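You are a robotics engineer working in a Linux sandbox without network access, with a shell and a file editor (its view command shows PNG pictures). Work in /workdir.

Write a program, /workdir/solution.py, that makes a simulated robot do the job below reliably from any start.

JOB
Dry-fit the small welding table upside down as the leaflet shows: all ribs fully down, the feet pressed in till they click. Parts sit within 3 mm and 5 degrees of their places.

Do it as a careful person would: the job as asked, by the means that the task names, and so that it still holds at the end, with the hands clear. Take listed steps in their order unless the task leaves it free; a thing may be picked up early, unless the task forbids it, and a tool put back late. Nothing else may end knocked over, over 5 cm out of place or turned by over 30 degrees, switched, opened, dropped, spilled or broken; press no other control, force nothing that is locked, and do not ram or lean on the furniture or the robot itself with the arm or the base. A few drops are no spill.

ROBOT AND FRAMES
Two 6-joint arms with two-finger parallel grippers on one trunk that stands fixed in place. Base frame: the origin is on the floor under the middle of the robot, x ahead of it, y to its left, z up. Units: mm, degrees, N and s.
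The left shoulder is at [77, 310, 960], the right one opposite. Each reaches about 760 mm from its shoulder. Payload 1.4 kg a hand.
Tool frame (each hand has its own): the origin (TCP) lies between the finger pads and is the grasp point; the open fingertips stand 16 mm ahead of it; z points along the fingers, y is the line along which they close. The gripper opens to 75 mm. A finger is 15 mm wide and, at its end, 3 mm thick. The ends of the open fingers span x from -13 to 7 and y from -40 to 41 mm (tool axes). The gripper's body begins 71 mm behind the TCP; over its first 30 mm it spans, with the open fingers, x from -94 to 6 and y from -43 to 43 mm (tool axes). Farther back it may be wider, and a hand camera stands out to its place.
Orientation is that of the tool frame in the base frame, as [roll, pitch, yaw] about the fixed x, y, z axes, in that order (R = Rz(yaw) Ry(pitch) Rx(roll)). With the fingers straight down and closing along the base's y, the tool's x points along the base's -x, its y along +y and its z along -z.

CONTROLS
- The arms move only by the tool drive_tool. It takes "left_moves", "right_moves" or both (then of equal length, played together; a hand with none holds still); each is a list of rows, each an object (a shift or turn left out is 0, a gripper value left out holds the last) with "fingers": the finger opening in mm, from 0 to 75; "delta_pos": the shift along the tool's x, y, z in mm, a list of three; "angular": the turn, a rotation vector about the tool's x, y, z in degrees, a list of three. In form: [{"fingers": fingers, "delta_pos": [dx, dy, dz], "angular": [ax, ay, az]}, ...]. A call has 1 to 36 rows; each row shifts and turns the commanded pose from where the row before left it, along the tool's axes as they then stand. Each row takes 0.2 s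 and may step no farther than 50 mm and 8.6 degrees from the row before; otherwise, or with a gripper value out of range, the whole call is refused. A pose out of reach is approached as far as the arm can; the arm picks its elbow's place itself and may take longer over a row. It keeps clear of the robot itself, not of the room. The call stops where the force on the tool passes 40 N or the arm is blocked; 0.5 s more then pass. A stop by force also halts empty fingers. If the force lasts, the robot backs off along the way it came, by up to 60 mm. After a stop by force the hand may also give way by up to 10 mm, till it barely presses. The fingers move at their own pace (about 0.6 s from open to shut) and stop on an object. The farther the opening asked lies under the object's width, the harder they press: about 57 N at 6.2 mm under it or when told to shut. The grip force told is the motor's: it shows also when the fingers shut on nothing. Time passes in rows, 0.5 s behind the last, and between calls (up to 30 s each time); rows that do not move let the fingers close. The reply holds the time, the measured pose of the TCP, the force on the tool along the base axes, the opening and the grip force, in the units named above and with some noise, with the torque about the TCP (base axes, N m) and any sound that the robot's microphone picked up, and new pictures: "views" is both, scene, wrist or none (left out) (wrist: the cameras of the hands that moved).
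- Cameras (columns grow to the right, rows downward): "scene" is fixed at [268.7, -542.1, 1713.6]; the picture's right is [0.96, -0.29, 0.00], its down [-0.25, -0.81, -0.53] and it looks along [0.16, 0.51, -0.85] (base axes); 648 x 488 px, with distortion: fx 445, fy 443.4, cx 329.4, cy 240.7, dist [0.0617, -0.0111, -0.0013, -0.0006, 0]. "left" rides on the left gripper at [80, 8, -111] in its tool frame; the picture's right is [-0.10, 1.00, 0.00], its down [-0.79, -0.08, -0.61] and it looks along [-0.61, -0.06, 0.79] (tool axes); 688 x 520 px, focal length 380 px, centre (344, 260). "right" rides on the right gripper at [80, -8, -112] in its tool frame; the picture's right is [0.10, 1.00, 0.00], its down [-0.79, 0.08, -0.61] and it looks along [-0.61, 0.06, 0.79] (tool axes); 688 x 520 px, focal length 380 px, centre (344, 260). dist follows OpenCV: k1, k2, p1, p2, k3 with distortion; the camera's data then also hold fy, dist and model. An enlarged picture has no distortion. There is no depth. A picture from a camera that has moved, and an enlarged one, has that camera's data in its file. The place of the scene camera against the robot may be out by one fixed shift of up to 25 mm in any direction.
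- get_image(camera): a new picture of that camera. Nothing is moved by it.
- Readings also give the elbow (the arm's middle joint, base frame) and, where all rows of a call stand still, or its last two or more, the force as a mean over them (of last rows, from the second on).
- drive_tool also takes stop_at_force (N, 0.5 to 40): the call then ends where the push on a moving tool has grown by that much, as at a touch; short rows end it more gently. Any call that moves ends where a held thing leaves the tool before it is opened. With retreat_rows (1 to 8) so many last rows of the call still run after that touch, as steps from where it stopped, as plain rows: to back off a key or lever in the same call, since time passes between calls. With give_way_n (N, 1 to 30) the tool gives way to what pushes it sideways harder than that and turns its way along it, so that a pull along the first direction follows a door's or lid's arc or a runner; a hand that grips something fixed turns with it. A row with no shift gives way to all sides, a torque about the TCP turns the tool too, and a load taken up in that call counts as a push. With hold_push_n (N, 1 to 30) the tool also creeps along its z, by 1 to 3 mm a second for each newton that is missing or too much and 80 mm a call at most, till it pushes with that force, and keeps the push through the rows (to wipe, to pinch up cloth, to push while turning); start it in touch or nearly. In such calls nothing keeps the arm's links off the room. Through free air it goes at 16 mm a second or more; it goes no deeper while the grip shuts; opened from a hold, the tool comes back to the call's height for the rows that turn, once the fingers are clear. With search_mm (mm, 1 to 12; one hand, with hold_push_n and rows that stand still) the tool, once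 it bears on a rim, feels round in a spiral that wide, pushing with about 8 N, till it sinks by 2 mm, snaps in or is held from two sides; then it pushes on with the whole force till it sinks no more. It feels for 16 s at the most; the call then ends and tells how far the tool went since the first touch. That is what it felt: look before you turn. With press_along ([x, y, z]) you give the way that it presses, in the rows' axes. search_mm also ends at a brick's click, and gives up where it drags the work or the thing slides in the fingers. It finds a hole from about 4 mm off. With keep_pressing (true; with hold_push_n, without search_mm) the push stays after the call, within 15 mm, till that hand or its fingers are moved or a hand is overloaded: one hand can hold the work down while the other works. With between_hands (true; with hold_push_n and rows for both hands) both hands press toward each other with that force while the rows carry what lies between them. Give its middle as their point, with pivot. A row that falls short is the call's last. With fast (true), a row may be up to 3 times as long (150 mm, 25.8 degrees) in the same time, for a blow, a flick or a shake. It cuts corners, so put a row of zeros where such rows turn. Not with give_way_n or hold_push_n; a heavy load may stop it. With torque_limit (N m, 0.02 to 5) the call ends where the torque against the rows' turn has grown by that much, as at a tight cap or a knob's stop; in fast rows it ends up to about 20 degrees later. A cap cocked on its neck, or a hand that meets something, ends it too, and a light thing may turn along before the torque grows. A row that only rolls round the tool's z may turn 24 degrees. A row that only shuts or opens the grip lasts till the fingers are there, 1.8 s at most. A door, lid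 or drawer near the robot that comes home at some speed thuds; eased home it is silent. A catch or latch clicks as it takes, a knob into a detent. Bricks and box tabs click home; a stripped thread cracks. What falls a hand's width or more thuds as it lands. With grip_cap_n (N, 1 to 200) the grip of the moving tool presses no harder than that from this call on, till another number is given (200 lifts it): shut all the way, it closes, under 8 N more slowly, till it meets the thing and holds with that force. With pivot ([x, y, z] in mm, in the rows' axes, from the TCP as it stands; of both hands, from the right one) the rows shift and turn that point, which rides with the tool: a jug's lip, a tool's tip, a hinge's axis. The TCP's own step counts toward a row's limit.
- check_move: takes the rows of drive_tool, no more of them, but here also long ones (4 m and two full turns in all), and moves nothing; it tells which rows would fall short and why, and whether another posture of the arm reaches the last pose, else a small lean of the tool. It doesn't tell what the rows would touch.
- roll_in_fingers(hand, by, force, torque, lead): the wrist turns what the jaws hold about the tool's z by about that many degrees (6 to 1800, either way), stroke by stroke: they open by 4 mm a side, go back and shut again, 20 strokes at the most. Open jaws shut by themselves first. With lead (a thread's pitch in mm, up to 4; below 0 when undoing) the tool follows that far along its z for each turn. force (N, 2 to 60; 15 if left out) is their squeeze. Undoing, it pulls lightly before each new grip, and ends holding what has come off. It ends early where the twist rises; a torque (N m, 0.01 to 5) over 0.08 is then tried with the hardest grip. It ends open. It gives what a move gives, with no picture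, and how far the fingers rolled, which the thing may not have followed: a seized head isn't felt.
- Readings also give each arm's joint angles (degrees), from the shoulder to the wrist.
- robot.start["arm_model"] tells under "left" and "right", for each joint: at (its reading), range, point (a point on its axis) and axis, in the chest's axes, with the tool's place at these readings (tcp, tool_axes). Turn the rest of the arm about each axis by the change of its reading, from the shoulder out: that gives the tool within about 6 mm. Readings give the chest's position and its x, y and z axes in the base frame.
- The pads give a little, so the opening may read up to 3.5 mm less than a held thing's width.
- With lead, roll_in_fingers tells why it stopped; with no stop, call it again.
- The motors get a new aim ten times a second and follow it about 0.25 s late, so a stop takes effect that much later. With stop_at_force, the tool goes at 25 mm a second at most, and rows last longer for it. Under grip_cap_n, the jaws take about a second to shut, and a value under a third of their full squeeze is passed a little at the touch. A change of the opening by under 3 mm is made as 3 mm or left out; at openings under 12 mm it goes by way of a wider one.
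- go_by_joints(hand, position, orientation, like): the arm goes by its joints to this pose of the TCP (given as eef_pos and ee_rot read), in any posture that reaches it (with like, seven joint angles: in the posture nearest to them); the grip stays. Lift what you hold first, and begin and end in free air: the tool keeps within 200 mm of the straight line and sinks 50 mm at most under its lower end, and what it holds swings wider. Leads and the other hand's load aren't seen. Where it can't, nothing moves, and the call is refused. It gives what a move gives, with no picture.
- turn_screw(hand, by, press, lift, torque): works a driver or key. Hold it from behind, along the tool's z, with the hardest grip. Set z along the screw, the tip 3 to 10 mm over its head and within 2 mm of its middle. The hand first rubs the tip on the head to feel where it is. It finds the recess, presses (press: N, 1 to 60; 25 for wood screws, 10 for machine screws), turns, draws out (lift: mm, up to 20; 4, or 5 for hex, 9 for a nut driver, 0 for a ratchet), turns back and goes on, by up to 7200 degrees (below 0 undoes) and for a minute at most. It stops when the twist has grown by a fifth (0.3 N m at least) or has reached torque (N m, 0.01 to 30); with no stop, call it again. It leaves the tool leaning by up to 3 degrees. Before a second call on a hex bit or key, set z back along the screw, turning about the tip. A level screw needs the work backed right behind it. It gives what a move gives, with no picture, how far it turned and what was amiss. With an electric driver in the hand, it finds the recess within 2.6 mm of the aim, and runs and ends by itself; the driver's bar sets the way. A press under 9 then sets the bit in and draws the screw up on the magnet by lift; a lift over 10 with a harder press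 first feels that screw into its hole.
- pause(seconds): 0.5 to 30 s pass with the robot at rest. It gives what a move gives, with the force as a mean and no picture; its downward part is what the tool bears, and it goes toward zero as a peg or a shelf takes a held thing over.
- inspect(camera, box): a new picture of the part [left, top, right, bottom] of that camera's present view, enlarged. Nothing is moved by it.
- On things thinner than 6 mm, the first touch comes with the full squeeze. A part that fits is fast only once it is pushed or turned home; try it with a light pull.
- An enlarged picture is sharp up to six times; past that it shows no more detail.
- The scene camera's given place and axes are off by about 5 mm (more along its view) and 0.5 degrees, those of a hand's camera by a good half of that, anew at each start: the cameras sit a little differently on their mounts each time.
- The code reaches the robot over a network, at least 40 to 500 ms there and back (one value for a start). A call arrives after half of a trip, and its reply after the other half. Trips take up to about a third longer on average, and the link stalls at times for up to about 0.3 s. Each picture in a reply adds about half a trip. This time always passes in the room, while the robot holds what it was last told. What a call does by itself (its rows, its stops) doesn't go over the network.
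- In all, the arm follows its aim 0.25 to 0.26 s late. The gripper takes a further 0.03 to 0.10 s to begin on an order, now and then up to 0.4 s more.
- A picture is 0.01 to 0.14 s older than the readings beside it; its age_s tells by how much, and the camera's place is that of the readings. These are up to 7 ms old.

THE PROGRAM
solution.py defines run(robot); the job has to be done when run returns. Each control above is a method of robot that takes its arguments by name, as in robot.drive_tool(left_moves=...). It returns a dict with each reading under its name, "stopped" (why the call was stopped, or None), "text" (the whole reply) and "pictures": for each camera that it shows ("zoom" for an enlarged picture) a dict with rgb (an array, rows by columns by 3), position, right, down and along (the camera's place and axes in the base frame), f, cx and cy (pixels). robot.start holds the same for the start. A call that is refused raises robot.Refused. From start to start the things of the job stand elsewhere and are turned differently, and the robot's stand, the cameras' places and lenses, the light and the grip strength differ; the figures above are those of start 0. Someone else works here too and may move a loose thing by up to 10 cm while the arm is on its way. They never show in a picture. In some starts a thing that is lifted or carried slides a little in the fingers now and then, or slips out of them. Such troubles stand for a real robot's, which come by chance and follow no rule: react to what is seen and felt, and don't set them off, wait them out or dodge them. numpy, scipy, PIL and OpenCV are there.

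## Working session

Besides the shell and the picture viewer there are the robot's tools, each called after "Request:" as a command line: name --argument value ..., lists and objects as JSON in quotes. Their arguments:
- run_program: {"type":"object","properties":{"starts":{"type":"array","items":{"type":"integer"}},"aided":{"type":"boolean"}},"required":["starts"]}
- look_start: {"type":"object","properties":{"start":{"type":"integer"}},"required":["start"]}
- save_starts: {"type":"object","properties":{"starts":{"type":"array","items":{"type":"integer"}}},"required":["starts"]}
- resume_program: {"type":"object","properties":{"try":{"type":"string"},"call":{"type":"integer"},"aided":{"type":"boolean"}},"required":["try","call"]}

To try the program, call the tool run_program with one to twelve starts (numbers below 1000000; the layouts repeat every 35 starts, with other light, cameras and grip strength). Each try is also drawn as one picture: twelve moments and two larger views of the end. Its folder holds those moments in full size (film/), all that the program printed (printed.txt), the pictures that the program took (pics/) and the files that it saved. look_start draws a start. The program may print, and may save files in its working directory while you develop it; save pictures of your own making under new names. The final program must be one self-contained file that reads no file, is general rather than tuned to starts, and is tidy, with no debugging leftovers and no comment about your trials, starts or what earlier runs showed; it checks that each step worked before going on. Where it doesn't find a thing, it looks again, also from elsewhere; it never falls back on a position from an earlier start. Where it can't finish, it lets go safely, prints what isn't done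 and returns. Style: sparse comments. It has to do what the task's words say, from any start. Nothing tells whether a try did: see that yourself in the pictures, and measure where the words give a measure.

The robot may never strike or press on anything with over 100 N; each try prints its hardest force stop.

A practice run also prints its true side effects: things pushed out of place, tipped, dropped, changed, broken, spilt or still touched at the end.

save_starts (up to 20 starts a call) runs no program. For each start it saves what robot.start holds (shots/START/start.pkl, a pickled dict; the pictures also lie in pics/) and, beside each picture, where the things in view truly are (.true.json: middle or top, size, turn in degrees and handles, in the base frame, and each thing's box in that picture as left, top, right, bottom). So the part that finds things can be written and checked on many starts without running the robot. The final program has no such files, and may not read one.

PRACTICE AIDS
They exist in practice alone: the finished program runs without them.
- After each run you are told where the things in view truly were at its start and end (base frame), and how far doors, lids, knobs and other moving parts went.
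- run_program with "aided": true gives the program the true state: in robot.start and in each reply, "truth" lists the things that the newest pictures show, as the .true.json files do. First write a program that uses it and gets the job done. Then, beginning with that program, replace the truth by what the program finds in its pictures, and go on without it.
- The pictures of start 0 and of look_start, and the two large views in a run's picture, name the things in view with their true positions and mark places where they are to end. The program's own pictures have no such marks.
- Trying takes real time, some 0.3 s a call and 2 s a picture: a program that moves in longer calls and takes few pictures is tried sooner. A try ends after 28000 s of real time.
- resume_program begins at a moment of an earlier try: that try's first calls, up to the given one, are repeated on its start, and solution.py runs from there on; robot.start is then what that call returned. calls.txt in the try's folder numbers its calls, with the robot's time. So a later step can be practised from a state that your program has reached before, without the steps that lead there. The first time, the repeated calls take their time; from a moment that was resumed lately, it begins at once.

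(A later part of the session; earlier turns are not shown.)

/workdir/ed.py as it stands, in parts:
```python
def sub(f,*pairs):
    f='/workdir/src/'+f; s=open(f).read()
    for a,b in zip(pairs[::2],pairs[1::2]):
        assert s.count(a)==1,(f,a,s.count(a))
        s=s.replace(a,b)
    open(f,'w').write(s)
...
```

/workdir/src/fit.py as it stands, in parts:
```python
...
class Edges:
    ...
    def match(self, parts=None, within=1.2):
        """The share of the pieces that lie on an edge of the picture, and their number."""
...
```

```bash
cd /workdir && cat src/plan.py src/space.py src/tail.py
```

```text
APPROACH = 45.0


def tips_down(lean, depth):
    """The tool's pose with the fingers' ends at the origin and their lowest corner that deep."""
    T = down((0, 0, 0), 0, lean)
    return shifted(T, (-apply(T, (1, 0, 12))[0], 0, -depth - apply(T, [(-5, 0, 16), (8, 0, 16)])[:, 2].min()))


def leaning(sigma):
    """The covariance of a rib that may lean about its lower edge."""
    v = sigma * np.array([0, -np.radians(44), 0, 1, 0, 0])
    return np.outer(v, v)


class Kind:
    """How the parts of one kind are found, gripped and placed. A part's origin is in the middle of its top."""

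    def __init__(self, name, places, weight, opening, lift, hover, least, racked=0):
        self.name, self.places, self.count, self.shape = name, places, len(places), SHAPES[name]
        self.weight, self.opening, self.lift, self.hover, self.least = weight, opening, lift, hover, least
        self.rib, self.width, self.height = bool(racked), 2 * self.shape.hull[1, 1], -self.shape.hull[0, 2]
        self.relay = 40 if self.rib else 14
        self.turns = spin(2, np.arange(0, 360, 180 if self.rib else 90))
        self.standing = frame((0, 0, BENCH + self.height))
        self.rests = [(frame((0, 0, BENCH + racked)), np.arange(-60, 60, 1.5))] if self.rib else [(self.standing, range(0, 90, 10))]
        offsets = {'long': (0, -14, 14, -52, 52), 'cross': (0, -14, 14, -28, 28)}.get(name, (0,))
        leans = {'leg': (-10, 5, 20, 30, 40, 50, 60, 75), 'foot': (-15, 0, 12, 24, 35, 45)}.get(name, (-15, 0, 10, 20, 30, 40))
        self.grasps = np.array([self.grasp(u, lean) for u in offsets for lean in leans])
        self.awkward = np.array([(u / 22) ** 2 + ((lean - 8) / 22) ** 2 for u in offsets for lean in leans])

    def grasp(self, along, lean):
        if self.name == 'foot':
            return tips_down(lean, 8.5)
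        T = down((0, 0, 0), 0, lean)
        return shifted(T, (along, 0, -13 if self.rib else -16) - apply(T, (0, 0, 5)))

    def doubt(self, T, shift):
        """The covariance, in its own axes, of a part at rest whose place is that unsure."""
        R = block_diag(T[:3, :3], T[:3, :3])
        cov = R.T @ spread(shift, shift, 1.5, 0.6, 0.6, shift * (0.5 if self.rib else 2.5)) @ R
        return cov + (spread(4 * shift, 0, 0, 0, 0, 0) + leaning(2.5)) * self.rib


CORNERS = [(a * 117.1, b * 67.1) for a in (-1, 1) for b in (-1, 1)]
KINDS = {k.name: k for k in (
    Kind('long', [frame((0, y, 44)) for y in LONG_Y], 1.65, 22, 36, 14, 0.35, 57),
    Kind('cross', [frame((x, 0, 44), (0, 0, 90)) for x in CROSS_X], 1.05, 22, 36, 52, 0.45, 52),
    Kind('leg', [frame((*c, 120)) for c in CORNERS], 0.7, 50, 20, 52, 0.17),
    Kind('foot', [frame((*c, 130)) for c in CORNERS], 0.15, 50, 20, 24, 0.3))}
STEPS = [('long', (0, 1, 2, 3)), ('cross', (2, 3)), ('cross', (0, 1, 4, 5)), ('leg', (0, 1, 2, 3)), ('foot', (0, 1, 2, 3))]


def stages(T, lift):
    return np.array([T, T @ frame((0, 0, -APPROACH)), shifted(T, (0, 0, lift))])


def reach_cost(arm, S):
    q = arm.aim(S)
    room = arm.room(q).min(0)
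    return q, np.where(room > 3, 60 / np.maximum(room, 3) ** 1.3, np.inf)


def usable(arms, way, poses, space, lift):
    """The cost of each arm's grasps on a part at each of these poses, and the part's best turn for it."""
    S = stages(poses[:, None, None] @ way.turns[:, None] @ way.grasps, lift)
    costs = []
    for arm in arms:
        q, cost = reach_cost(arm, S)
        for i in np.array_split(np.argwhere(np.isfinite(cost)), 1 + cost.size // 1500):
            i = tuple(i.T)
            clear = np.min([space.clearance(*arm_balls(arm, q[k][i], S[k][i], way.opening)) for k in range(3)], 0)
            cost[i] += np.where(clear > 2.5, 25 / np.maximum(clear, 2.5) ** 1.5, np.inf)
        costs.append(cost + way.awkward)
    costs = np.stack(costs, 1)
    return costs.min(2), costs.argmin(2)


class Hop:
    """One arm takes a part, turned into the pose source, with one grasp to the pose target."""

    def __init__(self, cost, arm, part, source, grasp, target, final):
        self.cost, self.arm, self.part, self.source, self.grasp, self.target, self.final = cost, arm, part, source, grasp, target, final


def stations(scene, way, without):
    """Places on the bare bench where a part can stand clear of everything."""
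    xy = Grid((210, -420), (640, 460), 40 if way.rib else 32).xy.reshape(-1, 2)
    poses = np.array([frame((*p, 0), (0, 0, yaw)) for p in xy for yaw in range(0, 360 // len(way.turns), 30)]) @ way.standing
    P = apply(poses, hull_balls(way.shape)[::3, :3])
    free = Space(scene.parts(without)).clearance(P, np.full(P.shape[1], 2.5), 0) > 22
    return poses[free & (scene.mosaic.at(scene.inside, P) > 22).all(1) & scene.mosaic.at(scene.bare, P).all(1)]


def next_hop(scene, arms, parts, goal):
    """The first hop of the cheapest way for one of these parts to its goal, if need be over stations on the bench."""
    way = KINDS[parts[0].kind]
    space = Space(scene.parts())
    ahead, turn = (x[0] for x in usable(arms, way, goal[None], space, way.hover))
    targets, final = goal @ way.turns[turn], np.ones(ahead.shape, bool)
    picks = [usable(arms, way, p.T[None], Space(scene.parts([p])), way.lift) for p in parts]
    begin = np.array([cost[0] for cost, _ in picks])
    if (begin + ahead).min() > begin.min() + ahead.min() + way.relay:
        poses = stations(scene, way, [])
        there, turn = usable(arms, way, poses, space, way.lift)
        for _ in range(2 if len(poses) else 0):
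            through = there + (there + ahead).min((1, 2))[:, None, None] + way.relay
            best = through.argmin(0)
            better = through.min(0) < ahead
            via = poses[best] @ way.turns[np.take_along_axis(turn, best[None], 0)[0]]
            ahead, targets, final = np.minimum(through.min(0), ahead), np.where(better[..., None, None], via, targets), final & ~better
    total = begin + ahead
    p, a, g = np.unravel_index(total.argmin(), total.shape)
    if np.isfinite(total[p, a, g]):
        return Hop(total[p, a, g], arms[a], parts[p], parts[p].T @ way.turns[picks[p][1][0, a, g]], way.grasps[g], targets[a, g], final[a, g])


def work_cost(scene, arms, poses):
    """How hard the whole job is to reach with the plate at each of these poses."""
    total, built = 0, [Part('plate', np.eye(4))]
    for name, slots in STEPS:
        way = KINDS[name]
        picks = [usable(arms, way, p.T[None], Space([]), way.lift)[0][0] for p in scene.loose if p.kind == name]
        if not picks:
            continue
        begin = np.median([np.minimum(c, 500) - min(c.min(), 500) for c in picks], 0)
        begin = np.minimum(begin, way.relay) + way.awkward
        for i in slots:
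            S = stages(way.places[i] @ way.turns[:, None] @ way.grasps, way.hover)
            balls = gripper_balls(way.opening)
            clear = Space(built).clearance(apply(S.reshape(-1, 4, 4), balls[:, :3]), balls[:, 3], -6).reshape(S.shape[:3]).min(0)
            turn, grasp = np.nonzero(clear > 3)
            T = poses[:, None] @ S[:, None, turn, grasp]
            total = total + np.minimum(np.min([reach_cost(arm, T)[1] + b[grasp] for arm, b in zip(arms, begin)], (0, 2)), 300)
        built += [Part(name, way.places[i]) for i in slots]
    return total


def between(A, B, shares):
    w = rotv(inv(A) @ B)
    return np.array([shifted(A @ frame(w=w * k), (B[:3, 3] - A[:3, 3]) * k) for k in shares])


def web_grasps():
    """Grips on the plate with a fingertip in each of two holes, and the opening at which the tips enter."""
    webs = [((x, 0), yaw, 47) for x in (-66, 0, 66) for yaw in (0, 180)]
    webs += [((x, y), yaw, 63) for x in (-33, 33) for y in (-25, 25) for yaw in (90, 270)]
    return [(frame((*xy, 0), (0, 0, yaw)) @ tips_down(lean, 5), gap) for xy, yaw, gap in webs for lean in (5, 15, 25, 33)]


def in_the_way(scene, target):
    """The things that the plate would come near on its way to a pose."""
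    balls = hull_balls(SHAPES['plate'])
    P = apply(between(scene.plate.T, target, np.linspace(0, 1, 7)), balls[:, :3])
    near = [Space([p]).clearance(P, balls[:, 3], 0) for p in scene.loose + scene.fixed]
    return [p for p, c in zip(scene.loose + scene.fixed, near) if c.min() < min(c[0] - 1, 12)]


def plan_slide(scene, arms):
    """Where to slide the plate so that all its places are in reach: (arm, grasp, opening, target), or None."""
    here = scene.plate.T
    moves = np.array([(x, y, a) for x in range(0, -201, -20) for y in range(-90, 91, 30) for a in range(-45, 46, 15)])
    poses = np.array([shifted(here @ frame(w=(0, 0, a)), (x, y, 0)) for x, y, a in moves])
    on_bench = scene.mosaic.at(scene.inside, apply(poses, [(*p, 0) for p in rect(300, 200)])).min(1) > -25
    keep = on_bench & (poses[:, 0, 3] > 290) | ~moves.any(1)
    moves, poses = moves[keep], poses[keep]
    cost = work_cost(scene, arms, poses) + moves.any(1) * 25 + np.hypot(*moves.T[:2]) / 5 + np.abs(moves[:, 2]) / 2
    best, plan = cost[~moves.any(1)][0], None
    grasps, gaps = zip(*web_grasps())
    for i in np.argsort(cost):
        if cost[i] >= best:
            break
        blocking = in_the_way(scene, poses[i])
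        if any(p.kind not in ('leg', 'foot') for p in blocking):
            continue
        S = stages(between(here, poses[i], np.linspace(0, 1, 4))[:, None] @ np.array(grasps), 20).reshape(12, -1, 4, 4)
        space = Space(scene.parts(blocking + [scene.plate]))
        for arm in arms:
            q, effort = reach_cost(arm, S)
            for g in np.argsort(effort)[:4]:
                total = cost[i] + 20 * len(blocking) + 3 * effort[g]
                if total < best and space.clearance(*arm_balls(arm, q[:, g], S[:, g], gaps[g]), 0).min() > 8:
                    best, plan = total, (arm, grasps[g], gaps[g], poses[i])
    note('slide', cost[~moves.any(1)][0], cost.min(), best)
    return plan


@lru_cache
def gripper_balls(gap):
    """Balls (x, y, z, radius) that fill the fingers, the gripper's body and the camera, in the tool frame."""
    balls = []
    for z in (14.5, 11, 6.5, 1, -6, -15, -26, -38, -52):
        back = np.interp(-z, (-16, 6, 31, 44, 52), (-5, -17, -42, -70, -94))
        r = np.interp(-z, (-16, 16, 58), (3, 7, 24)) / 2
        balls += [(x, side * (gap / 2 + r), z, r) for x in np.linspace(back + r, 8 - r, 3 + (z < 0) + (z < -30)) for side in (-1, 1)]
    balls += [(x, y, -80, 20) for x in (-75, -44, -12) for y in (-28, 0, 28)]
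    balls += [(x, 0, -110, 13) for x in (0, 20, 40, 60)]
    return np.array(balls + [(-44, 0, -120, 34), (-44, 0, -166, 36), (88, 0, -111, 22)])


def hull_balls(shape):
    """Small balls along the edges of a shape's bounding box."""
    low, high = shape.hull + [[2.5], [-2.5]]
    P = np.stack(np.meshgrid(*[np.linspace(a, b, 1 + int(np.ceil((b - a) / 11))) for a, b in zip(low, high)]), -1).reshape(-1, 3)
    P = P[(np.isclose(P, low) | np.isclose(P, high)).sum(1) >= 2]
    return np.c_[P, np.full(len(P), 2.5)]


def arm_balls(arm, q, T, gap, held=None):
    """Centres and radii for the arm at the readings q, its tool being at T; held is (shape, pose in the hand)."""
    balls = gripper_balls(round(gap))
    if held:
        extra = hull_balls(held[0])
        balls = np.vstack([balls, np.c_[apply(held[1], extra[:, :3]), extra[:, 3]]])
    J = apply(arm.ends(arm.theta)[0], arm.joints(q))
    upper, fore = np.linspace(0, 1, 4)[:-1, None], np.linspace(0, 1, 6)[:, None]
    links = [J[..., :1, :] * (1 - upper) + J[..., 1:2, :] * upper, J[..., 1:2, :] * (1 - fore) + J[..., 2:3, :] * fore,
             J[..., 3:, :] - 66 * arm.wrist(q)[..., None, :3, 0]]
    return np.concatenate([apply(T, balls[:, :3]), *links], -2), np.r_[balls[:, 3], [55] * 4, [44] * 6]


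class Space:
    """What an arm has to keep clear of: the bench, parts as boxes, and the other arm as balls."""
    FAR = 40.0

    def __init__(self, parts, balls=None):
        self.boxes = [(inv(p.world @ frame(box.mean(0))), np.ptp(box, axis=0) / 2)
                      for p in parts for box in (p.shape.boxes if 'rack' in p.kind else [p.shape.hull])]
        self.balls = balls

    def clearance(self, P, r, floor=BENCH):
        """The least distance of each pose's balls, up to FAR."""
        P = P.astype(np.float32)
        least = np.minimum((P[..., 2] - r).min(-1) - floor, self.FAR)
        low, high = (P - r[:, None]).min(-2), (P + r[:, None]).max(-2)
        for U, half in self.boxes:
            centre, reach = inv(U)[:3, 3], np.abs(U[:3, :3]).T @ half + self.FAR
            near = np.flatnonzero(((low < centre + reach) & (high > centre - reach)).all(-1))
            if len(near):
                d = np.abs(apply(U.astype(np.float32), P[near])) - half
                d = np.sqrt((np.maximum(d, 0) ** 2).sum(-1)) + np.minimum(d.max(-1), 0)
                least[near] = np.minimum(least[near], (d - r).min(-1))
        if self.balls is not None:
            C, radii = self.balls
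            for i in np.flatnonzero(((low < C.max(0) + 100) & (high > C.min(0) - 100)).all(-1)):
                least[i] = min(least[i], (cdist(P[i], C) - r[:, None] - radii).min() - 6)
        return least


def route(arm, space, goal, gap, held, stand):
    """A way from the arm's present joints to the goal's, as small steps with their clearance."""
    def clearance(q):
        P, r = arm_balls(arm, q, arm.pose(q, arm.USUAL), gap, held)
        return np.minimum(space.clearance(P, r), stand.clearance(P[:, :-10], r[:-10]))

    def steps(a, b):
        return np.linspace(a, b, 2 + int(np.linalg.norm((b - a) * arm.LEVER) / 12))

    ends = np.array([arm.q, goal])
    least = min(clearance(ends).min() - 1.5, 7)
    poses, rng = [], np.random.default_rng(0)
    for T in arm.pose(ends, arm.USUAL):
        home = np.r_[arm.base[:2] - T[:2, 3], 0] / np.linalg.norm(arm.base[:2] - T[:2, 3])
        poses += [shifted(T, home * back + (0, 0, up)) for up in (30, 70, 120, 180) for back in (0, 40, 100, 180)]
        poses += [T @ frame((0, 0, -back)) for back in (40, 100)]
    for _ in range(40):
        az = rng.uniform(ends[:, 0].min() - 25, ends[:, 0].max() + 25)
        at = arm.base + rotm((0, 0, az)) @ (rng.uniform(200, 420), 0, rng.uniform(-30, 110))
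        poses.append(down(at, az + rng.uniform(-70, 70), rng.uniform(0, 45)))
    vias = arm.aim(np.array(poses))
    vias = vias[arm.room(vias) > 3]
    nodes = np.vstack([ends, vias[clearance(vias) > least]])
    cost = cdist(nodes * arm.LEVER, nodes * arm.LEVER) + 40
    known = {}
    for _ in range(400):
        total, before = dijkstra(cost, indices=0, return_predecessors=True)
        if total[1] > 1e6:
            break
        way = [1]
        while way[0]:
            way.insert(0, before[way[0]])
        legs = list(zip(way, way[1:]))
        if all(leg in known for leg in legs):
            return np.vstack([steps(nodes[a], nodes[b]) for a, b in legs]), np.concatenate([known[leg] for leg in legs])
        for a, b in set(legs) - set(known):
            c = known[a, b] = clearance(steps(nodes[a], nodes[b]))
            known[b, a] = c[::-1]
            extra = 12 * (np.maximum(30 - c, 0) ** 2).sum() / 60 if c.min() > least else 1e7
            cost[a, b] = cost[b, a] = cost[a, b] + extra
    return None


import pickle, os, sys, time, traceback, types, json
np.set_printoptions(precision=2, suppress=True, linewidth=250)
cv2.setNumThreads(1)
CONF = json.load(open('/workdir/conf.json'))
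_S = dict(calls=0, pic=0, time=0.0, log=None, events=[])


def _draw(v):
    im = cv2.convertScaleAbs(np.ascontiguousarray(v.rgb[..., ::-1]), alpha=1.4)
    cv2.drawContours(im, cv2.findContours((~v.clear).astype(np.uint8), cv2.RETR_LIST, cv2.CHAIN_APPROX_SIMPLE)[0], -1, (255, 128, 0), 1)
    for e in v.drawn:
        for uv, a, g in zip(*e):
            cv2.line(im, tuple(np.round((uv - a * .2) * 16).astype(int)), tuple(np.round((uv + a * .2) * 16).astype(int)), (0, 255, 0) if g else (0, 0, 255), 1, cv2.LINE_AA, 4)
    return im


_view = View.__init__


def _init(v, *a):
    _view(v, *a); v.drawn, v.number = [], _S['pic']


View.__init__ = _init


def note(*a):
    if _S['log'] is None:
        _S['log'] = open('log.txt', 'w'); os.makedirs('ov', exist_ok=True)
    out = []
    for x in a:
        if isinstance(x, list) and x and isinstance(x[0], Edges):
            for e in x:
                if len(e.uv):
                    t = e.linear([])[0]
                    e.view.drawn.append((e.uv + e.normal * t[:, None], e.along, ((np.abs(e.peak - t[:, None]) < 1.2) & (e.strength > .2)).any(1)))
                cv2.imwrite('ov/%03d.jpg' % e.view.number, _draw(e.view)); out.append('#%d' % e.view.number)
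        elif isinstance(x, (float, np.floating)): out.append('%.2f' % x)
        elif isinstance(x, np.ndarray): out.append('[' + ' '.join('%.1f' % y for y in x.ravel()) + ']')
        elif isinstance(x, tuple): out.append(' '.join('%.2f' % y for y in x))
        else: out.append(str(x))
    _S['log'].write('%d %.0f ' % (_S['calls'], _S['time']) + ' '.join(out) + '\n'); _S['log'].flush()


class _Robot:
    def __init__(s, robot): s.r, s.start, s.Refused = robot, robot.start, robot.Refused

    def __getattr__(s, name):
        def call(**k):
            _S['calls'] += 1
            try: r = getattr(s.r, name)(**k)
            except s.Refused as e:
                note('REFUSED', name, str(e)[:200]); raise
            _S['time'] = r.get('time', _S['time']); _S['pic'] += len(r.get('pictures') or ())
            extra = [l for l in r['text'].split('\n') if not l.startswith(('left', 'right', 'chest', 'time'))]
            if r.get('stopped') or (name != 'get_image' and any(w in r['text'] for w in ('sound', 'short', 'click', 'thud'))): note('REPLY', name, r.get('stopped'), '|'.join(extra)[:300])
            return r
        return call


class _P(pickle.Pickler):
    def persistent_id(s, o):
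        if isinstance(o, _Robot): return 'robot'
        if isinstance(o, np.ndarray) and o.shape == (520, 688, 3): return 'x'
        if isinstance(o, type) and globals().get(o.__name__) is o and o.__module__ == __name__: return 'c' + o.__name__
        if isinstance(o, Shape):
            for k, v in SHAPES.items():
                if v is o: return 's' + k


def checkpoint(job):
    os.makedirs('ck', exist_ok=True)
    with open('ck/%d.pkl' % _S['calls'], 'wb') as f: _P(f).dump((job, _S['calls'], _S['pic']))


def restore(path, robot=None):
    class U(pickle.Unpickler):
        def persistent_load(s, k): return robot if k == 'robot' else None if k == 'x' else globals()[k[1:]] if k[0] == 'c' else SHAPES[k[1:]]
    return U(open(path, 'rb')).load()


_run = run
_picture = Arm.picture


def _logged(a):
    p = _picture(a)
    _S['events'].append(dict(pic=_S['pic'], hand=a.hand, q=a.q, effort=a.effort, sent=a.sent, trim=a.trim, slack=a.slack, force=a.force, gap=a.gap, theta=a.theta, held=a.held and (a.held.kind, a.held.T)))
    pickle.dump(_S['events'], open('events.pkl', 'wb'))
    return p


Arm.picture = _logged


def run(robot):
    robot = _Robot(robot); t0 = time.process_time()
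    try:
        if CONF.get('resume'):
            job, _S['calls'], _S['pic'] = restore(CONF['resume'], robot)
            exec(CONF.get('exec', ''), globals(), locals())
            job.assemble()
        else:
            _run(robot)
    except Exception:
        note('CRASH', traceback.format_exc()); print(traceback.format_exc()[-60:])
    note('END cpu', time.process_time() - t0)
```

```bash
cd /workdir && cat src/fit.py src/find.py; cat build.sh L ed.py dbg.py dev.py
```

```text
def twist(T):
    return np.r_[T[:3, 3], rotv(T)]


def spread(*sigmas):
    return np.diag(np.square(np.array(sigmas, float)))


class Node:
    """A pose on its parent, with the value and covariance (own axes, mm and degrees) expected of it."""

    def __init__(self, T, cov=None, parent=None):
        self.parent = parent
        self.expect(T, cov)

    def expect(self, T, cov):
        self.T, self.T0, self.cov, self.post = T.copy(), T.copy(), cov, cov

    def chain(self):
        return (self.parent.chain() if self.parent else []) + [self]

    @property
    def world(self):
        return self.parent.world @ self.T if self.parent else self.T


class Part(Node):
    def __init__(self, kind, T, cov=None, parent=None, shape=None):
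        super().__init__(T, cov, parent)
        self.kind, self.shape = kind, shape or SHAPES[kind]


def gripper_hulls(gap):
    """Convex pieces of the fingers and the gripper's body, in the tool frame."""
    levels = [(16.5, -4, 3), (-6, -16, 7.5), (-58, -70, 24), (-72, -94, 26)]
    hulls = [[(x, y, z) for x in (-94, 14) for y in (-52, 52) for z in (-62, -90)]]
    for side in (-1, 1):
        for pair in zip(levels, levels[1:]):
            hulls.append([(x, side * (gap / 2 + y), z) for z, back, thick in pair for x in (back, 7) for y in (0, thick)])
    return np.array(hulls, float)


class View:
    """A hand camera's picture; tool is the node of that hand's true pose."""

    def __init__(self, picture, tool, mount, gap):
        self.rgb, self.tool, self.mount = picture['rgb'], tool, mount
        self.f, self.centre = picture['f'], np.array([picture['cx'], picture['cy']]) - 0.5
        self.log = cv2.GaussianBlur(np.log(self.rgb.astype(np.float32) + 12), (0, 0), 0.7)
        self.size = np.array(self.rgb.shape[1::-1])
        mask = np.zeros(self.rgb.shape[:2], np.uint8)
        for hull in gripper_hulls(gap):
            cv2.fillConvexPoly(mask, cv2.convexHull(self.pixels(apply(inv(mount), hull)).astype(np.int32)), 1)
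        grow = 2 * int(self.f / 65) + 1
        self.clear = cv2.dilate(mask, np.ones((grow, grow), np.uint8)) == 0

    @property
    def camera(self):
        return self.tool.world @ self.mount

    def pixels(self, P):
        return self.centre + self.f * P[..., :2] / np.maximum(P[..., 2:], 5)

    def project(self, P):
        return self.pixels(apply(inv(self.camera), P))

    def cover(self, centres, radii):
        """Blanks out some balls."""
        P, mask = apply(inv(self.camera), centres), np.zeros(self.clear.shape, np.uint8)
        for uv, p, r in zip(self.pixels(P), P, radii):
            if p[2] > r + 10:
                cv2.circle(mask, np.clip(uv, -5000, 5000).astype(int), int((r + 2) * self.f * np.linalg.norm(p) / p[2] ** 2) + 2, 1, -1)
        self.clear &= mask == 0

    def shows(self, uv, border=3):
        inside = np.all((uv > border) & (uv < self.size - 1 - border), -1)
        ij = np.clip(uv, 0, self.size - 1).astype(int)
        return inside & self.clear[ij[..., 1], ij[..., 0]]


def hidden(P, eye, parts, shrink=0.25):
    """Which of the points P are behind a part when seen from the eye."""
    out = np.zeros(len(P), bool)
    for part in parts:
        U = inv(part.world)
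        o, d = apply(U, eye), (P - eye) @ U[:3, :3].T
        d = 1 / np.where(np.abs(d) < 1e-6, 1e-6, d)
        boxes = part.shape.boxes + [[shrink], [-shrink]]
        todo = np.flatnonzero(~out)
        for B in (part.shape.hull[None], boxes):
            a, b = (B[:, 0] - o) * d[todo, None], (B[:, 1] - o) * d[todo, None]
            near, far = np.minimum(a, b).max(-1), np.maximum(a, b).min(-1)
            todo = todo[((near < far) & (near < 1) & (far > 0)).any(1)]
        out[todo] = True
    return out


class Edges:
    """The edge pieces of some parts that a view should show, and the picture's edges beside each."""

    def __init__(self, view, parts, screens):
        self.view, self.parts = view, parts
        eye, rows = view.camera[:3, 3], []
        for k, part in enumerate(parts):
            S, W = part.shape.pieces, part.world
            ray = apply(inv(W), eye) - S[:, :3]
            a, b = (S[:, 6:9] * ray).sum(1) > 0, (S[:, 9:12] * ray).sum(1) > 0
            S = S[np.where(S[:, 12] > 0, a | b, a & b)]
            rows.append(np.c_[np.full(len(S), k), S[:, :3], apply(W, S[:, :3]), S[:, 3:6] @ W[:3, :3].T])
        R = np.vstack(rows)
        a, b = view.project(R[:, 4:7] - R[:, 7:] / 2), view.project(R[:, 4:7] + R[:, 7:] / 2)
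        ahead = apply(inv(view.camera), R[:, 4:7])[:, 2] > 25
        keep = np.flatnonzero(ahead & view.shows(a) & view.shows(b) & (np.linalg.norm(b - a, axis=1) > 1.5))
        keep = keep[~hidden(R[keep, 4:7], eye, screens)]
        uv, along = view.project(R[keep, 4:7]), (b - a)[keep]
        length = np.linalg.norm(along, axis=1)
        normal = along[:, ::-1] * [-1, 1] / length[:, None]
        i, j = cKDTree(uv).query_pairs(10, output_type='ndarray').T
        apart = np.abs(((uv[j] - uv[i]) * normal[i]).sum(1))
        beside = np.abs(((uv[j] - uv[i]) * along[i]).sum(1)) < 0.6 * length[i] ** 2
        merged = beside & (apart > 0.5) & (apart < 2.2) & (np.abs((normal[i] * normal[j]).sum(1)) > 0.9)
        alone = np.ones(len(keep), bool)
        alone[i[merged]] = alone[j[merged]] = False
        self.owner, self.local = R[keep[alone], 0].astype(int), R[keep[alone], 1:4]
        self.uv, self.along, self.normal = uv[alone], along[alone], normal[alone]
        self.weight = np.clip(length[alone] / 8, 0.25, 1)

    def search(self, reach, keep=6):
        self.peak, self.strength = np.zeros((2, len(self.uv), keep))
        if not len(self.uv):
            return
        t = np.arange(-reach - 2, reach + 3)
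        at = self.uv[:, None] + self.normal[:, None] * t[:, None]
        profile = 0
        for s in np.linspace(-0.36, 0.36, 5):
            grid = (at + s * self.along[:, None]).astype(np.float32)
            profile = profile + cv2.remap(self.view.log, grid, None, cv2.INTER_LINEAR, borderMode=cv2.BORDER_REPLICATE) / 5
        d = (profile[:, 2:] - profile[:, :-2]) / 2
        grey = d.mean(-1)
        g = np.sqrt(grey ** 2 + 2 * ((d - grey[..., None]) ** 2).mean(-1))
        a, b, c = g[:, :-2], g[:, 1:-1], g[:, 2:]
        top = np.where((b > a) & (b >= c) & self.view.shows(at[:, 2:-2], 1), b, 0)
        place = t[2:-2] + 0.5 * (a - c) / np.minimum(a - 2 * b + c, -1e-6)
        best = np.argsort(-top, 1)[:, :keep]
        top = np.take_along_axis(top, best, 1)
        self.peak = np.take_along_axis(place, best, 1)
        self.strength = top ** 2 / (top ** 2 + 0.018 ** 2) * (0.6 + 0.4 * top / (top[:, :1] + 1e-6))

    def linear(self, nodes):
        """How far each piece now lies from where it was sought, and how that changes with the nodes."""
        view, U = self.view, inv(self.view.camera)
        P, J = np.zeros((len(self.uv), 3)), np.zeros((len(self.uv), 6 * len(nodes)))
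        for k, part in enumerate(self.parts):
            P[self.owner == k] = apply(U @ part.world, self.local[self.owner == k])
        n = self.normal
        grad = view.f / P[:, 2:] * np.c_[n, -(n * P[:, :2]).sum(1) / P[:, 2]]
        for i, node in enumerate(nodes):
            sign = np.array([float(node in p.chain()) for p in self.parts])[self.owner] - (node is view.tool)
            M = U @ node.world
            J[:, 6 * i:6 * i + 6] = sign[:, None] * np.c_[grad @ M[:3, :3], np.radians(np.cross(P - M[:3, 3], grad)) @ M[:3, :3]]
        return ((view.pixels(P) - self.uv) * n).sum(1), J

    def match(self, parts=None, within=1.2):
        """The share of the pieces that lie on an edge of the picture, and their number."""
        off = self.peak - self.linear([])[0][:, None]
        good = ((np.abs(off) < within) & (self.strength > 0.2)).any(1)
        use = np.isin(self.owner, [k for k, p in enumerate(self.parts) if parts is None or p in parts])
        w = self.weight[use]
        return float(w @ good[use] / max(w.sum(), 1e-6)), float(w.sum())


def best_offset(t0, J, peak, strength, weight, reach, rng):
    """Anneals over the whitened offset z for the most edge under the pieces at t0 + J z."""
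    if len(t0) > 350:
        pick = rng.choice(len(t0), 350, replace=False)
        t0, J, peak, strength, weight = t0[pick], J[pick], peak[pick], strength[pick], weight[pick]
    _, s, Vt = np.linalg.svd(np.vstack([J / np.sqrt(len(J)), 1e-4 * np.eye(J.shape[1])]), full_matrices=False)
    A = (J @ Vt.T).astype(np.float32)
    grid = np.arange(-reach - 3, reach + 3.1, 0.5)
    base = np.arange(len(t0)) * len(grid)
    Z = rng.normal(size=(2500, len(s))) * np.minimum(1, 3 * s) * 1.2
    blur = max(s[0] / 3, 1.2)
    while True:
        table = (strength[..., None] * np.exp(-0.5 * ((grid - peak[..., None]) / blur) ** 2)).max(1)
        table = ((table - 0.5 * table.mean(1, keepdims=True)) * weight[:, None]).astype(np.float32).ravel()
        for _ in range(2):
            index = np.clip((t0 - grid[0] + Z.astype(np.float32) @ A.T) * 2 + 0.5, 0, len(grid) - 1).astype(np.int32)
            score = table[base + index].sum(1) - 0.5 * (Z ** 2).sum(1)
            elite = []
            for i in np.argsort(-score)[:300]:
                if not elite or np.linalg.norm((Z[elite] - Z[i]) * s, axis=1).min() > 0.6 * blur:
                    elite.append(i)
                    if len(elite) == 24:
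                        break
            top = Z[elite]
            step = np.minimum(0.55 * blur / s, 0.6)
            Z = np.vstack([top, np.repeat(top, 36, 0) + rng.normal(size=(36 * len(top), len(s))) * step])
        if blur < 1.0:
            return top[0] @ Vt
        blur /= 1.6


def fit(views, parts, nodes, screens=None, search=True):
    """Moves the nodes till the parts' edges lie on those of the views. Returns the views' Edges."""
    screens = parts if screens is None else screens
    cov = block_diag(*[n.cov for n in nodes])
    prior, rng = np.linalg.inv(cov), np.random.default_rng(0)

    def step(delta):
        for n, d in zip(nodes, delta.reshape(-1, 6)):
            n.T = n.T @ frame(d[:3], d[3:])

    def gather(sets):
        t, J = (np.concatenate(x) for x in zip(*[e.linear(nodes) for e in sets]))
        return (t, J, *(np.concatenate([getattr(e, k) for e in sets]) for k in ('peak', 'strength', 'weight')))

    root = np.linalg.cholesky(block_diag(*[n.post for n in nodes]))
    for scale in (1.0, 0.3) if search else ():
        sets = [Edges(v, parts, screens) for v in views]
        sigma = np.concatenate([np.linalg.norm(e.linear(nodes)[1] @ root, axis=1) for e in sets]) * scale
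        if len(sigma) < 4 or np.percentile(sigma, 90) < 0.8:
            break
        reach = int(np.clip(3 * np.percentile(sigma, 90), 6, 90))
        for e in sets:
            e.search(reach, 6 + reach // 10)
        t, J, peak, strength, weight = gather(sets)
        step(scale * root @ best_offset(t, scale * J @ root, peak, strength, weight, reach, rng))
    for widths in ((2.0, 1.4, 1.0), (1.0, 0.8, 0.7, 0.7)):
        sets = [Edges(v, parts, screens) for v in views]
        for e in sets:
            e.search(6, 4)
        for width in widths:
            t, J, peak, strength, weight = gather(sets)
            off = peak - t[:, None]
            like = strength * np.exp(-0.5 * (off / width) ** 2)
            pick = like.argmax(1)[:, None]
            off, like = np.take_along_axis(off, pick, 1)[:, 0], np.take_along_axis(like, pick, 1)[:, 0]
            w = weight * like / (like + 0.15) / 0.8 ** 2
            H = J.T @ (J * w[:, None]) + prior
            step(np.linalg.solve(H, J.T @ (w * off) - prior @ np.concatenate([twist(inv(n.T0) @ n.T) for n in nodes])))
    post = np.linalg.inv(H)
    for i, n in enumerate(nodes):
        n.post = post[6 * i:6 * i + 6, 6 * i:6 * i + 6]
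    return sets


class Grid:
    """A level raster: rows along x, columns along y."""

    def __init__(self, low, high, step):
        self.low, self.step = np.array(low, float), step
        self.xy = np.dstack(np.meshgrid(*[np.arange(a, b, step) for a, b in zip(low, high)], indexing='ij'))
        self.size = self.xy.shape[:2]

    def index(self, xy):
        return (np.asarray(xy)[..., :2] - self.low) / self.step

    def at(self, values, xy):
        i = np.clip(np.round(self.index(xy)).astype(int), 0, np.array(self.size) - 1)
        return values[i[..., 0], i[..., 1]]

    def rectify(self, view, z):
        """The view's log colours on the level z, and how well it sees each cell."""
        P = apply(inv(view.camera), np.dstack([self.xy, np.full(self.size, z)])).astype(np.float32)
        uv = view.pixels(P).astype(np.float32)
        distance = np.linalg.norm(P, axis=-1)
        seen = cv2.erode((view.shows(uv) & (P[..., 2] > 40)).astype(np.uint8), np.ones((5, 5), np.uint8))
        slope = (view.camera[2, 3] - z) / distance
        weight = seen * (slope > 0.3) * slope * np.minimum(300 / distance, 1) ** 2
        return cv2.remap(view.log, uv, None, cv2.INTER_LINEAR), weight.astype(np.float32)

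    def colours(self, views, z):
        """The median of the views' log colours, and where there is one."""
        stack = [self.rectify(v, z) for v in views]
        count = sum(w > 0.05 for _, w in stack)
        ranked = np.sort([np.where(w[..., None] > 0.05, c, 99) for c, w in stack], 0)
        return np.take_along_axis(ranked, (np.maximum(count - 1, 0) // 2)[None, ..., None], 0)[0], count > 0

    def stamp(self, points, values):
        """The spectrum of a template that has these values at these offsets."""
        out = np.zeros(self.size, np.complex64)
        i = np.round(points[:, :2] / self.step).astype(int) % self.size
        np.add.at(out, (i[:, 0], i[:, 1]), values)
        return np.conj(fft2(out))

    def best(self, field, templates, yaws):
        """For each cell, the best score of the templates and its yaw."""
        spectrum, score, turn = fft2(field), np.full(self.size, -9.0), np.zeros(self.size)
        for yaw in yaws:
            s = ifft2(spectrum * self.stamp(*templates(yaw))).real
            turn, score = np.where(s > score, yaw, turn), np.maximum(s, score)
        return score, turn

    def peaks(self, score, turn, z, apart, count):
        size = 2 * int(apart / self.step) + 1
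        i, j = np.nonzero(score >= cv2.dilate(score, np.ones((size, size), np.uint8)))
        order = np.argsort(-score[i, j])[:count]
        return [(score[a, b], frame((*self.xy[a, b], z), (0, 0, turn[a, b]))) for a, b in zip(i[order], j[order])]


class Mosaic(Grid):
    """The bench from above, as most views agree on it."""

    def __init__(self, views):
        super().__init__((100, -768), (1000, 768), 4.0)
        colours, self.seen = self.colours(views, BENCH + 3)
        self.light = np.minimum(colours[..., 1], 6)
        middle = self.seen & (np.abs(self.xy - (450, 0)) < (200, 500)).all(-1)
        warmth = colours[..., 0] - colours[..., 2]
        steel, wood = np.percentile(warmth[middle], (10, 75))
        self.grey = np.clip((wood - warmth) / (wood - steel), 0, 1)
        self.usual = np.median(self.light[middle])

    def rectangles(self, field, half, yaws, count):
        P = Grid(-np.array(half) - 22, np.array(half) + 23, self.step).xy.reshape(-1, 2)
        inside = np.all(np.abs(P) < half, 1)
        values = np.where(inside, 1 / inside.sum(), -0.7 / (~inside).sum())
        found = self.best(field * self.seen, lambda yaw: (P @ rotm((0, 0, yaw))[:2, :2].T, values), yaws)
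        return [T for _, T in self.peaks(*found, BENCH, 40, count)]

    def plates(self):
        """The plate is an even, grey rectangle on the brown bench."""
        rough = cv2.blur(np.abs(cv2.Laplacian(self.light, cv2.CV_32F)), (5, 5))
        field = self.grey - np.minimum(rough * 2, 0.5) - np.clip(self.light - self.usual - 0.8, 0, 1) - 0.3
        return [shifted(T, (0, 0, 6)) for T in self.rectangles(field, (150, 100), range(0, 180, 3), 4)]

    def leaflet(self):
        """The leaflet is white, and leans back from a straight front edge."""
        white = np.clip(self.light - self.usual - 0.5, 0, 0.4)
        front = np.roll(white, -4, 0) - 2 * np.roll(white, 3, 0)
        T = self.rectangles(front, (5, 210), range(-45, 46, 2), 1)[0]
        return T @ frame(w=(0, -62, 0))

    def bench(self):
        """How far inside the bench's outline each cell lies, and which cells show bare bench."""
        bare = cv2.morphologyEx((self.seen & (self.grey < 0.4)).astype(np.uint8), cv2.MORPH_OPEN, np.ones((5, 5), np.uint8))
        outlines = cv2.findContours(bare, cv2.RETR_EXTERNAL, cv2.CHAIN_APPROX_SIMPLE)[0]
        largest = max(map(cv2.contourArea, outlines))
        hull = cv2.convexHull(np.vstack([c for c in outlines if cv2.contourArea(c) > 0.2 * largest]))
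        top = cv2.fillConvexPoly(np.zeros_like(bare), hull, 1)
        inside, outside = (cv2.distanceTransform(m, cv2.DIST_L2, 5) for m in (top, 1 - top))
        return (inside - outside) * self.step, bare > 0


def edge_field(grid, views, z):
    """The views' edges on the level z, with doubled angles; what truly lies on that level adds up."""
    total, weights = 0, 0
    for view in views:
        colours, weight = grid.rectify(view, z)
        g = cv2.Sobel(colours, cv2.CV_32F, 0, 1) + 1j * cv2.Sobel(colours, cv2.CV_32F, 1, 0)
        g = (g ** 2).mean(-1) + 2 * ((g - g.mean(-1, keepdims=True)) ** 2).mean(-1)
        size = np.abs(g)
        total, weights = total + weight * g / (0.6 * cv2.dilate(size, np.ones((3, 3))) + 0.4 * size + 0.05), weights + weight
    return total / (weights + 0.25)


def guesses(grid, views, kind, rest, yaws, count):
    """Likely poses of a part that stands as in the pose rest, by the outline of its top."""
    S = SHAPES[kind].pieces
    P, along = apply(rest, S[:, :3]), S[:, 3:6] @ rest[:3, :3].T
    z = P[:, 2].max()
    top = (P[:, 2] > z - 0.5) & (np.abs(along[:, 2]) < 0.1)
    P, along = np.vstack([P[top] + k * along[top] for k in (-1 / 3, 0, 1 / 3)]), np.tile(along[top], (3, 1))
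    values = -np.exp(2j * np.arctan2(along[:, 1], along[:, 0])) / len(P)
    found = grid.best(edge_field(grid, views, z), lambda yaw: (P @ rotm((0, 0, yaw)).T, values * np.exp(2j * np.radians(yaw))), yaws)
    return [(score, T @ rest) for score, T in grid.peaks(*found, 0, 14, count)]
#!/bin/bash
# ./build.sh dev | final
cd /workdir/src; F="kin.py shapes.py fit.py model.py find.py space.py scene.py plan.py arm.py job.py"
if [ "$1" = final ]; then cat $F | grep -vE '^\s*(note|checkpoint)\(' > ../solution.py
else (echo "import os; os.environ['OPENBLAS_NUM_THREADS']='1'"; cat $F tail.py) > ../solution.py; fi
cd ..; python -m py_compile solution.py && wc -l solution.py
#!/bin/bash
# L run start [pattern] [tail]
grep -E "${3:-HOP|landed|pushed|upright|seen|check|lowered|poised|press |REPLY|CRASH|Trouble|END}" /workdir/runs/$(printf %03d $1)_start$2/log.txt | cut -c1-${W:-110} | tail -${4:-40}
def sub(f,*pairs):
    f='/workdir/src/'+f; s=open(f).read()
    for a,b in zip(pairs[::2],pairs[1::2]):
        assert s.count(a)==1,(f,a,s.count(a))
        s=s.replace(a,b)
    open(f,'w').write(s)
def cut(f,a,b,new):
    f='/workdir/src/'+f; s=open(f).read(); i=s.index(a); j=s.index(b,i) if b else len(s)
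    open(f,'w').write(s[:i]+new+s[j:])
from dev import *
import json
_t=open('/workdir/src/tail.py').read(); exec(_t[_t.index('def restore'):_t.index('_run = run')])
def rdir(n,s): return f'/workdir/runs/{n:03d}_start{s}'
def ck(n,s,call):
    c=max(int(os.path.basename(f)[:-4]) for f in glob.glob(rdir(n,s)+'/ck/*.pkl') if int(os.path.basename(f)[:-4])<=call)
    return restore(rdir(n,s)+f'/ck/{c}.pkl')[0]
def shot(n,s,k):
    fs=sorted((f for f in glob.glob(rdir(n,s)+'/pics/*.png') if not os.path.basename(f).startswith('000')),key=lambda f:int(os.path.basename(f).split('_')[0]))
    f=fs[k-1]; j=json.load(open(f[:-3]+'json')); j['rgb']=cv2.imread(f)[...,::-1].copy(); j['hand']=f[:-4].split('_')[-1]; return j
def view_of(job,n,s,k):
    p=shot(n,s,k); arm=job.arms[p['hand']=='right']; st=start(s%35); m0=inv(read_pose(st,arm.hand))@campose(st['pictures'][arm.hand])
    q=arm.solve(campose(p)@inv(m0)); return arm.view((p,(q,arm.gravity(q),np.zeros(6)),10))
import os
os.environ['OMP_NUM_THREADS']='1'; os.environ['OPENBLAS_NUM_THREADS']='1'
from ld import *
from truth import *
import time
for _f in [x for x in ('kin','shapes','fit','model','find','space','scene','plan','arm','job') if os.path.exists(f'/workdir/src/{x}.py')]: exec(compile(open(f'/workdir/src/{_f}.py').read(),_f,'exec'))
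def campose(p):
    C=np.eye(4); C[:3,:3]=rotm(rotv(np.c_[p['right'],p['down'],p['along']])); C[:3,3]=p['position']; return C
def draw(v,sets=None,k=1.0,gain=1.5,mask=True):
    im=cv2.convertScaleAbs(np.ascontiguousarray(v.rgb[...,::-1]),alpha=gain)
    if mask: 
        cs,_=cv2.findContours((~v.clear).astype(np.uint8),cv2.RETR_LIST,cv2.CHAIN_APPROX_SIMPLE); cv2.drawContours(im,cs,-1,(255,128,0),1)
    if k!=1: im=cv2.resize(im,None,fx=k,fy=k,interpolation=cv2.INTER_CUBIC)
    for e in sets or []:
        if e.view is not v or not len(e.uv): continue
        t=e.linear([])[0]; good=((np.abs(e.peak-t[:,None])<1.2)&(e.strength>.2)).any(1)
        for uv,a,n,tt,g in zip(e.uv,e.along,e.normal,t,good):
            p=(uv+n*tt+.5)*k-.5
            cv2.line(im,tuple(np.round((p-a*k*.25)*16).astype(int)),tuple(np.round((p+a*k*.25)*16).astype(int)),(0,255,0) if g else (0,0,255),1,cv2.LINE_AA,4)
    return im
def mkview(e,cov=None,tool=None):
    T=read_pose(e['r'],e['h']); 
    return View(e['pic'],tool or Node(T,spread(6,6,6,2.5,2.5,2.5) if cov is None else cov),inv(T)@campose(e['pic']),e['r'][e['h']+'_finger_gap'])
def resid(sets,kind,key,minpx=1.0,within=3.5):
    D={}
    for e in sets:
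        if not len(e.uv): continue
        e.search(9,4); t=e.linear([])[0]; off=e.peak-t[:,None]; like=e.strength*np.exp(-.5*(off/within)**2); k=like.argmax(1); off=off[np.arange(len(k)),k]
        for i in range(len(k)):
            p=e.parts[e.owner[i]]
            if p.kind!=kind or like[i,k[i]]<.3: continue
            S=p.shape.pieces; row=S[np.abs(S[:,:3]-e.local[i]).sum(1).argmin()]
            for n in (row[6:9],row[9:12]):
                kk=key(row[:3],n)
                if kk is None: continue
                a=e.view.project(apply(p.world,[row[:3],row[:3]+n*.1])); g=(a[1]-a[0])@e.normal[i]*10
                if abs(g)>minpx: D.setdefault(kk,[]).append(off[i]/g)
    for k in sorted(D):
        if len(D[k])>2: print(k,'%.2f sd %.2f n %d'%(np.median(D[k]),np.std(D[k]),len(D[k])),end=' | ')
    print()
def survey(s): return [e for e in load(12 if s<12 else 13 if s<25 else 14,s) if 'pic' in e]
def note(*a): NOTES.append(a)
NOTES=[]
```

View /workdir/start0/pics/000_scene.png

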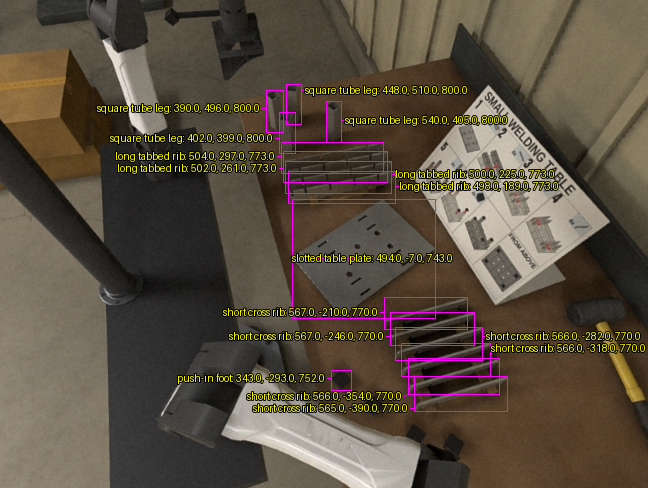

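```bash
cd /workdir && ls runs/019_start25 && W=220 ./L 19 25 'REPLY|REFUSED|watch|HOP|CRASH|Trouble' 24; tail -12 runs/019_start25/calls.txt | cut -c1-400; cat runs/019_start25/printed.txt | tail -20 | cut -c1-300
```

```text
calls.txt
ck
events.pkl
film
film.png
log.txt
ov
pics
printed.txt
solution.py
97 202 HOP long left True 1.71 [415.0 169.6 798.3] [380.2 -48.4 790.0] [-0.9 -10.0]
103 218 watch 3.26 0.97 0.77 [335.4 -255.6 986.2]
124 263 HOP long left True 1.82 [418.4 205.5 797.5] [374.6 -83.4 790.0] [-0.9 -10.0]
130 280 watch 3.27 0.97 0.73 [335.6 -256.1 986.3]
152 328 HOP cross right True 2.01 [479.4 -326.0 792.5] [420.3 -4.5 790.0] [-0.9 -10.0]
159 350 watch 3.04 1.00 0.78 [162.5 130.7 936.0]
160 355 REPLY drive_tool None 
178 388 HOP cross right True 1.76 [473.7 -397.6 792.9] [355.1 6.2 790.0] [-0.9 -10.0]
184 407 watch 3.26 0.99 0.71 [166.0 131.0 935.6]
205 447 HOP cross right True 3.78 [470.7 -433.4 792.7] [521.3 -19.8 790.0] [-2.5 -30.0]
211 465 watch 3.22 1.00 0.85 [165.3 131.1 934.8]
234 514 HOP cross right True 2.47 [476.7 -361.9 792.6] [486.5 -14.3 790.0] [-1.7 -20.0]
240 534 watch 3.25 1.00 0.83 [165.3 130.8 935.2]
265 588 HOP cross right True 1.67 [482.3 -290.2 792.4] [290.0 17.2 790.0] [-0.9 -10.0]
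271 606 watch 3.17 1.00 0.81 [119.6 156.6 936.0]
272 607 REPLY drive_tool None 
293 648 HOP cross right True 1.64 [485.1 -254.4 792.5] [254.3 22.7 790.0] [-0.9 -10.0]
299 666 watch 3.18 1.00 0.78 [119.1 156.4 936.0]
300 671 REPLY drive_tool None 
321 712 HOP leg left True 2.46 [420.2 401.5 861.0] [514.0 49.0 866.0] [-1.7 -20.0]
323 722 REPLY drive_tool None 
325 723 CRASH Traceback (most recent call last):
    raise Trouble('not there')
<run_path>.Trouble: not there
314 701.1 s drive_tool
315 702.6 s drive_tool
316 702.7 s get_image
317 702.8 s get_image
318 705.9 s drive_tool
319 707.1 s drive_tool
320 711.5 s drive_tool
321 711.5 s get_image
322 716.3 s drive_tool
323 722.1 s drive_tool
324 723.2 s drive_tool
325 723.3 s get_image
   raise Trouble('not there')
<run_path>.Trouble: not there
```

```bash
cd /workdir && python - <<'E'
from ed import *
sub('tail.py',"""extra = [l for l in r['text'].split('\\n') if not l.startswith(('left', 'right', 'chest', 'time'))]""",
"""extra = [l for l in r['text'].split('\\n') if not re.match(r'(left|right)_(eef|ee_|ft_|wrist|finger|joint|elbow)|chest|time', l)]""",
"import pickle, os,","import re, pickle, os,","[:300])","[:500])")
E
ls runs/019_start25/ck; echo '{"resume":"/workdir/runs/019_start25/ck/293.pkl","exec":""}' > conf.json; ./build.sh dev
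```

```text
124.pkl
152.pkl
178.pkl
205.pkl
234.pkl
265.pkl
293.pkl
321.pkl
48.pkl
74.pkl
97.pkl
1695 solution.py
```

Request:
resume_program --try "019_start25" --call 293

```text
start 25: the program ran to its end; ended at 726 s after 33 calls; force stops 0; side effects: none; picture: runs/020_start25/film.png
truly, at the start (base frame, mm): slotted table plate middle [396.0, 1.0, 743.0], turned -10.0 degrees; long tabbed rib middle [437.0, 278.0, 773.0], turned -6.0 degrees; long tabbed rib middle [434.0, 242.0, 773.0], turned -6.0 degrees; long tabbed rib middle [430.0, 207.0, 773.0], turned -6.0 degrees; long tabbed rib middle [426.0, 171.0, 773.0], turned -6.0 degrees; short cross rib middle [488.0, -256.0, 770.0], turned -6.0 degrees; short cross rib middle [484.0, -292.0, 770.0], turned -6.0 degrees; short cross rib middle [481.0, -328.0, 770.0], turned -6.0 degrees; short cross rib middle [477.0, -364.0, 770.0], turned -6.0 degrees; short cross rib middle [474.0, -400.0, 770.0], turned -6.0 degrees; short cross rib middle [470.0, -436.0, 770.0], turned -6.0 degrees; square tube leg middle [336.0, 386.0, 800.0], turned 89.0 degrees; square tube leg middle [252.0, 397.0, 800.0], turned 62.0 degrees; square tube leg middle [436.0, 402.0, 800.0], turned -97.0 degrees; square tube leg middle [230.0, 310.0, 800.0], turned 15.0 degrees; push-in foot middle [284.0, -533.0, 752.0], turned -20.0 degrees
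truly, at the end (base frame, mm): slotted table plate middle [395.0, 1.0, 743.0], turned -10.0 degrees; long tabbed rib middle [410.0, 85.0, 765.0], turned -10.0 degrees; long tabbed rib middle [404.0, 49.0, 765.0], turned -10.0 degrees; long tabbed rib middle [380.0, -83.0, 765.0], turned -10.0 degrees; long tabbed rib middle [386.0, -47.0, 765.0], turned -10.0 degrees; short cross rib middle [262.0, 25.0, 768.0], turned 80.0 degrees; short cross rib middle [298.0, 18.0, 768.0], turned 80.0 degrees; short cross rib middle [428.0, -5.0, 768.0], turned 80.0 degrees; short cross rib middle [493.0, -17.0, 768.0], turned 80.0 degrees; short cross rib middle [363.0, 7.0, 768.0], turned 80.0 degrees; short cross rib middle [528.0, -23.0, 768.0], turned 80.0 degrees; square tube leg middle [336.0, 386.0, 800.0], turned 89.0 degrees; square tube leg middle [252.0, 397.0, 800.0], turned 62.0 degrees; square tube leg middle [436.0, 402.0, 800.0], turned -97.0 degrees; square tube leg middle [230.0, 310.0, 800.0], turned 15.0 degrees; push-in foot middle [284.0, -533.0, 752.0], turned -20.0 degrees
   raise Trouble('not there')
<run_path>.Trouble: not there
```

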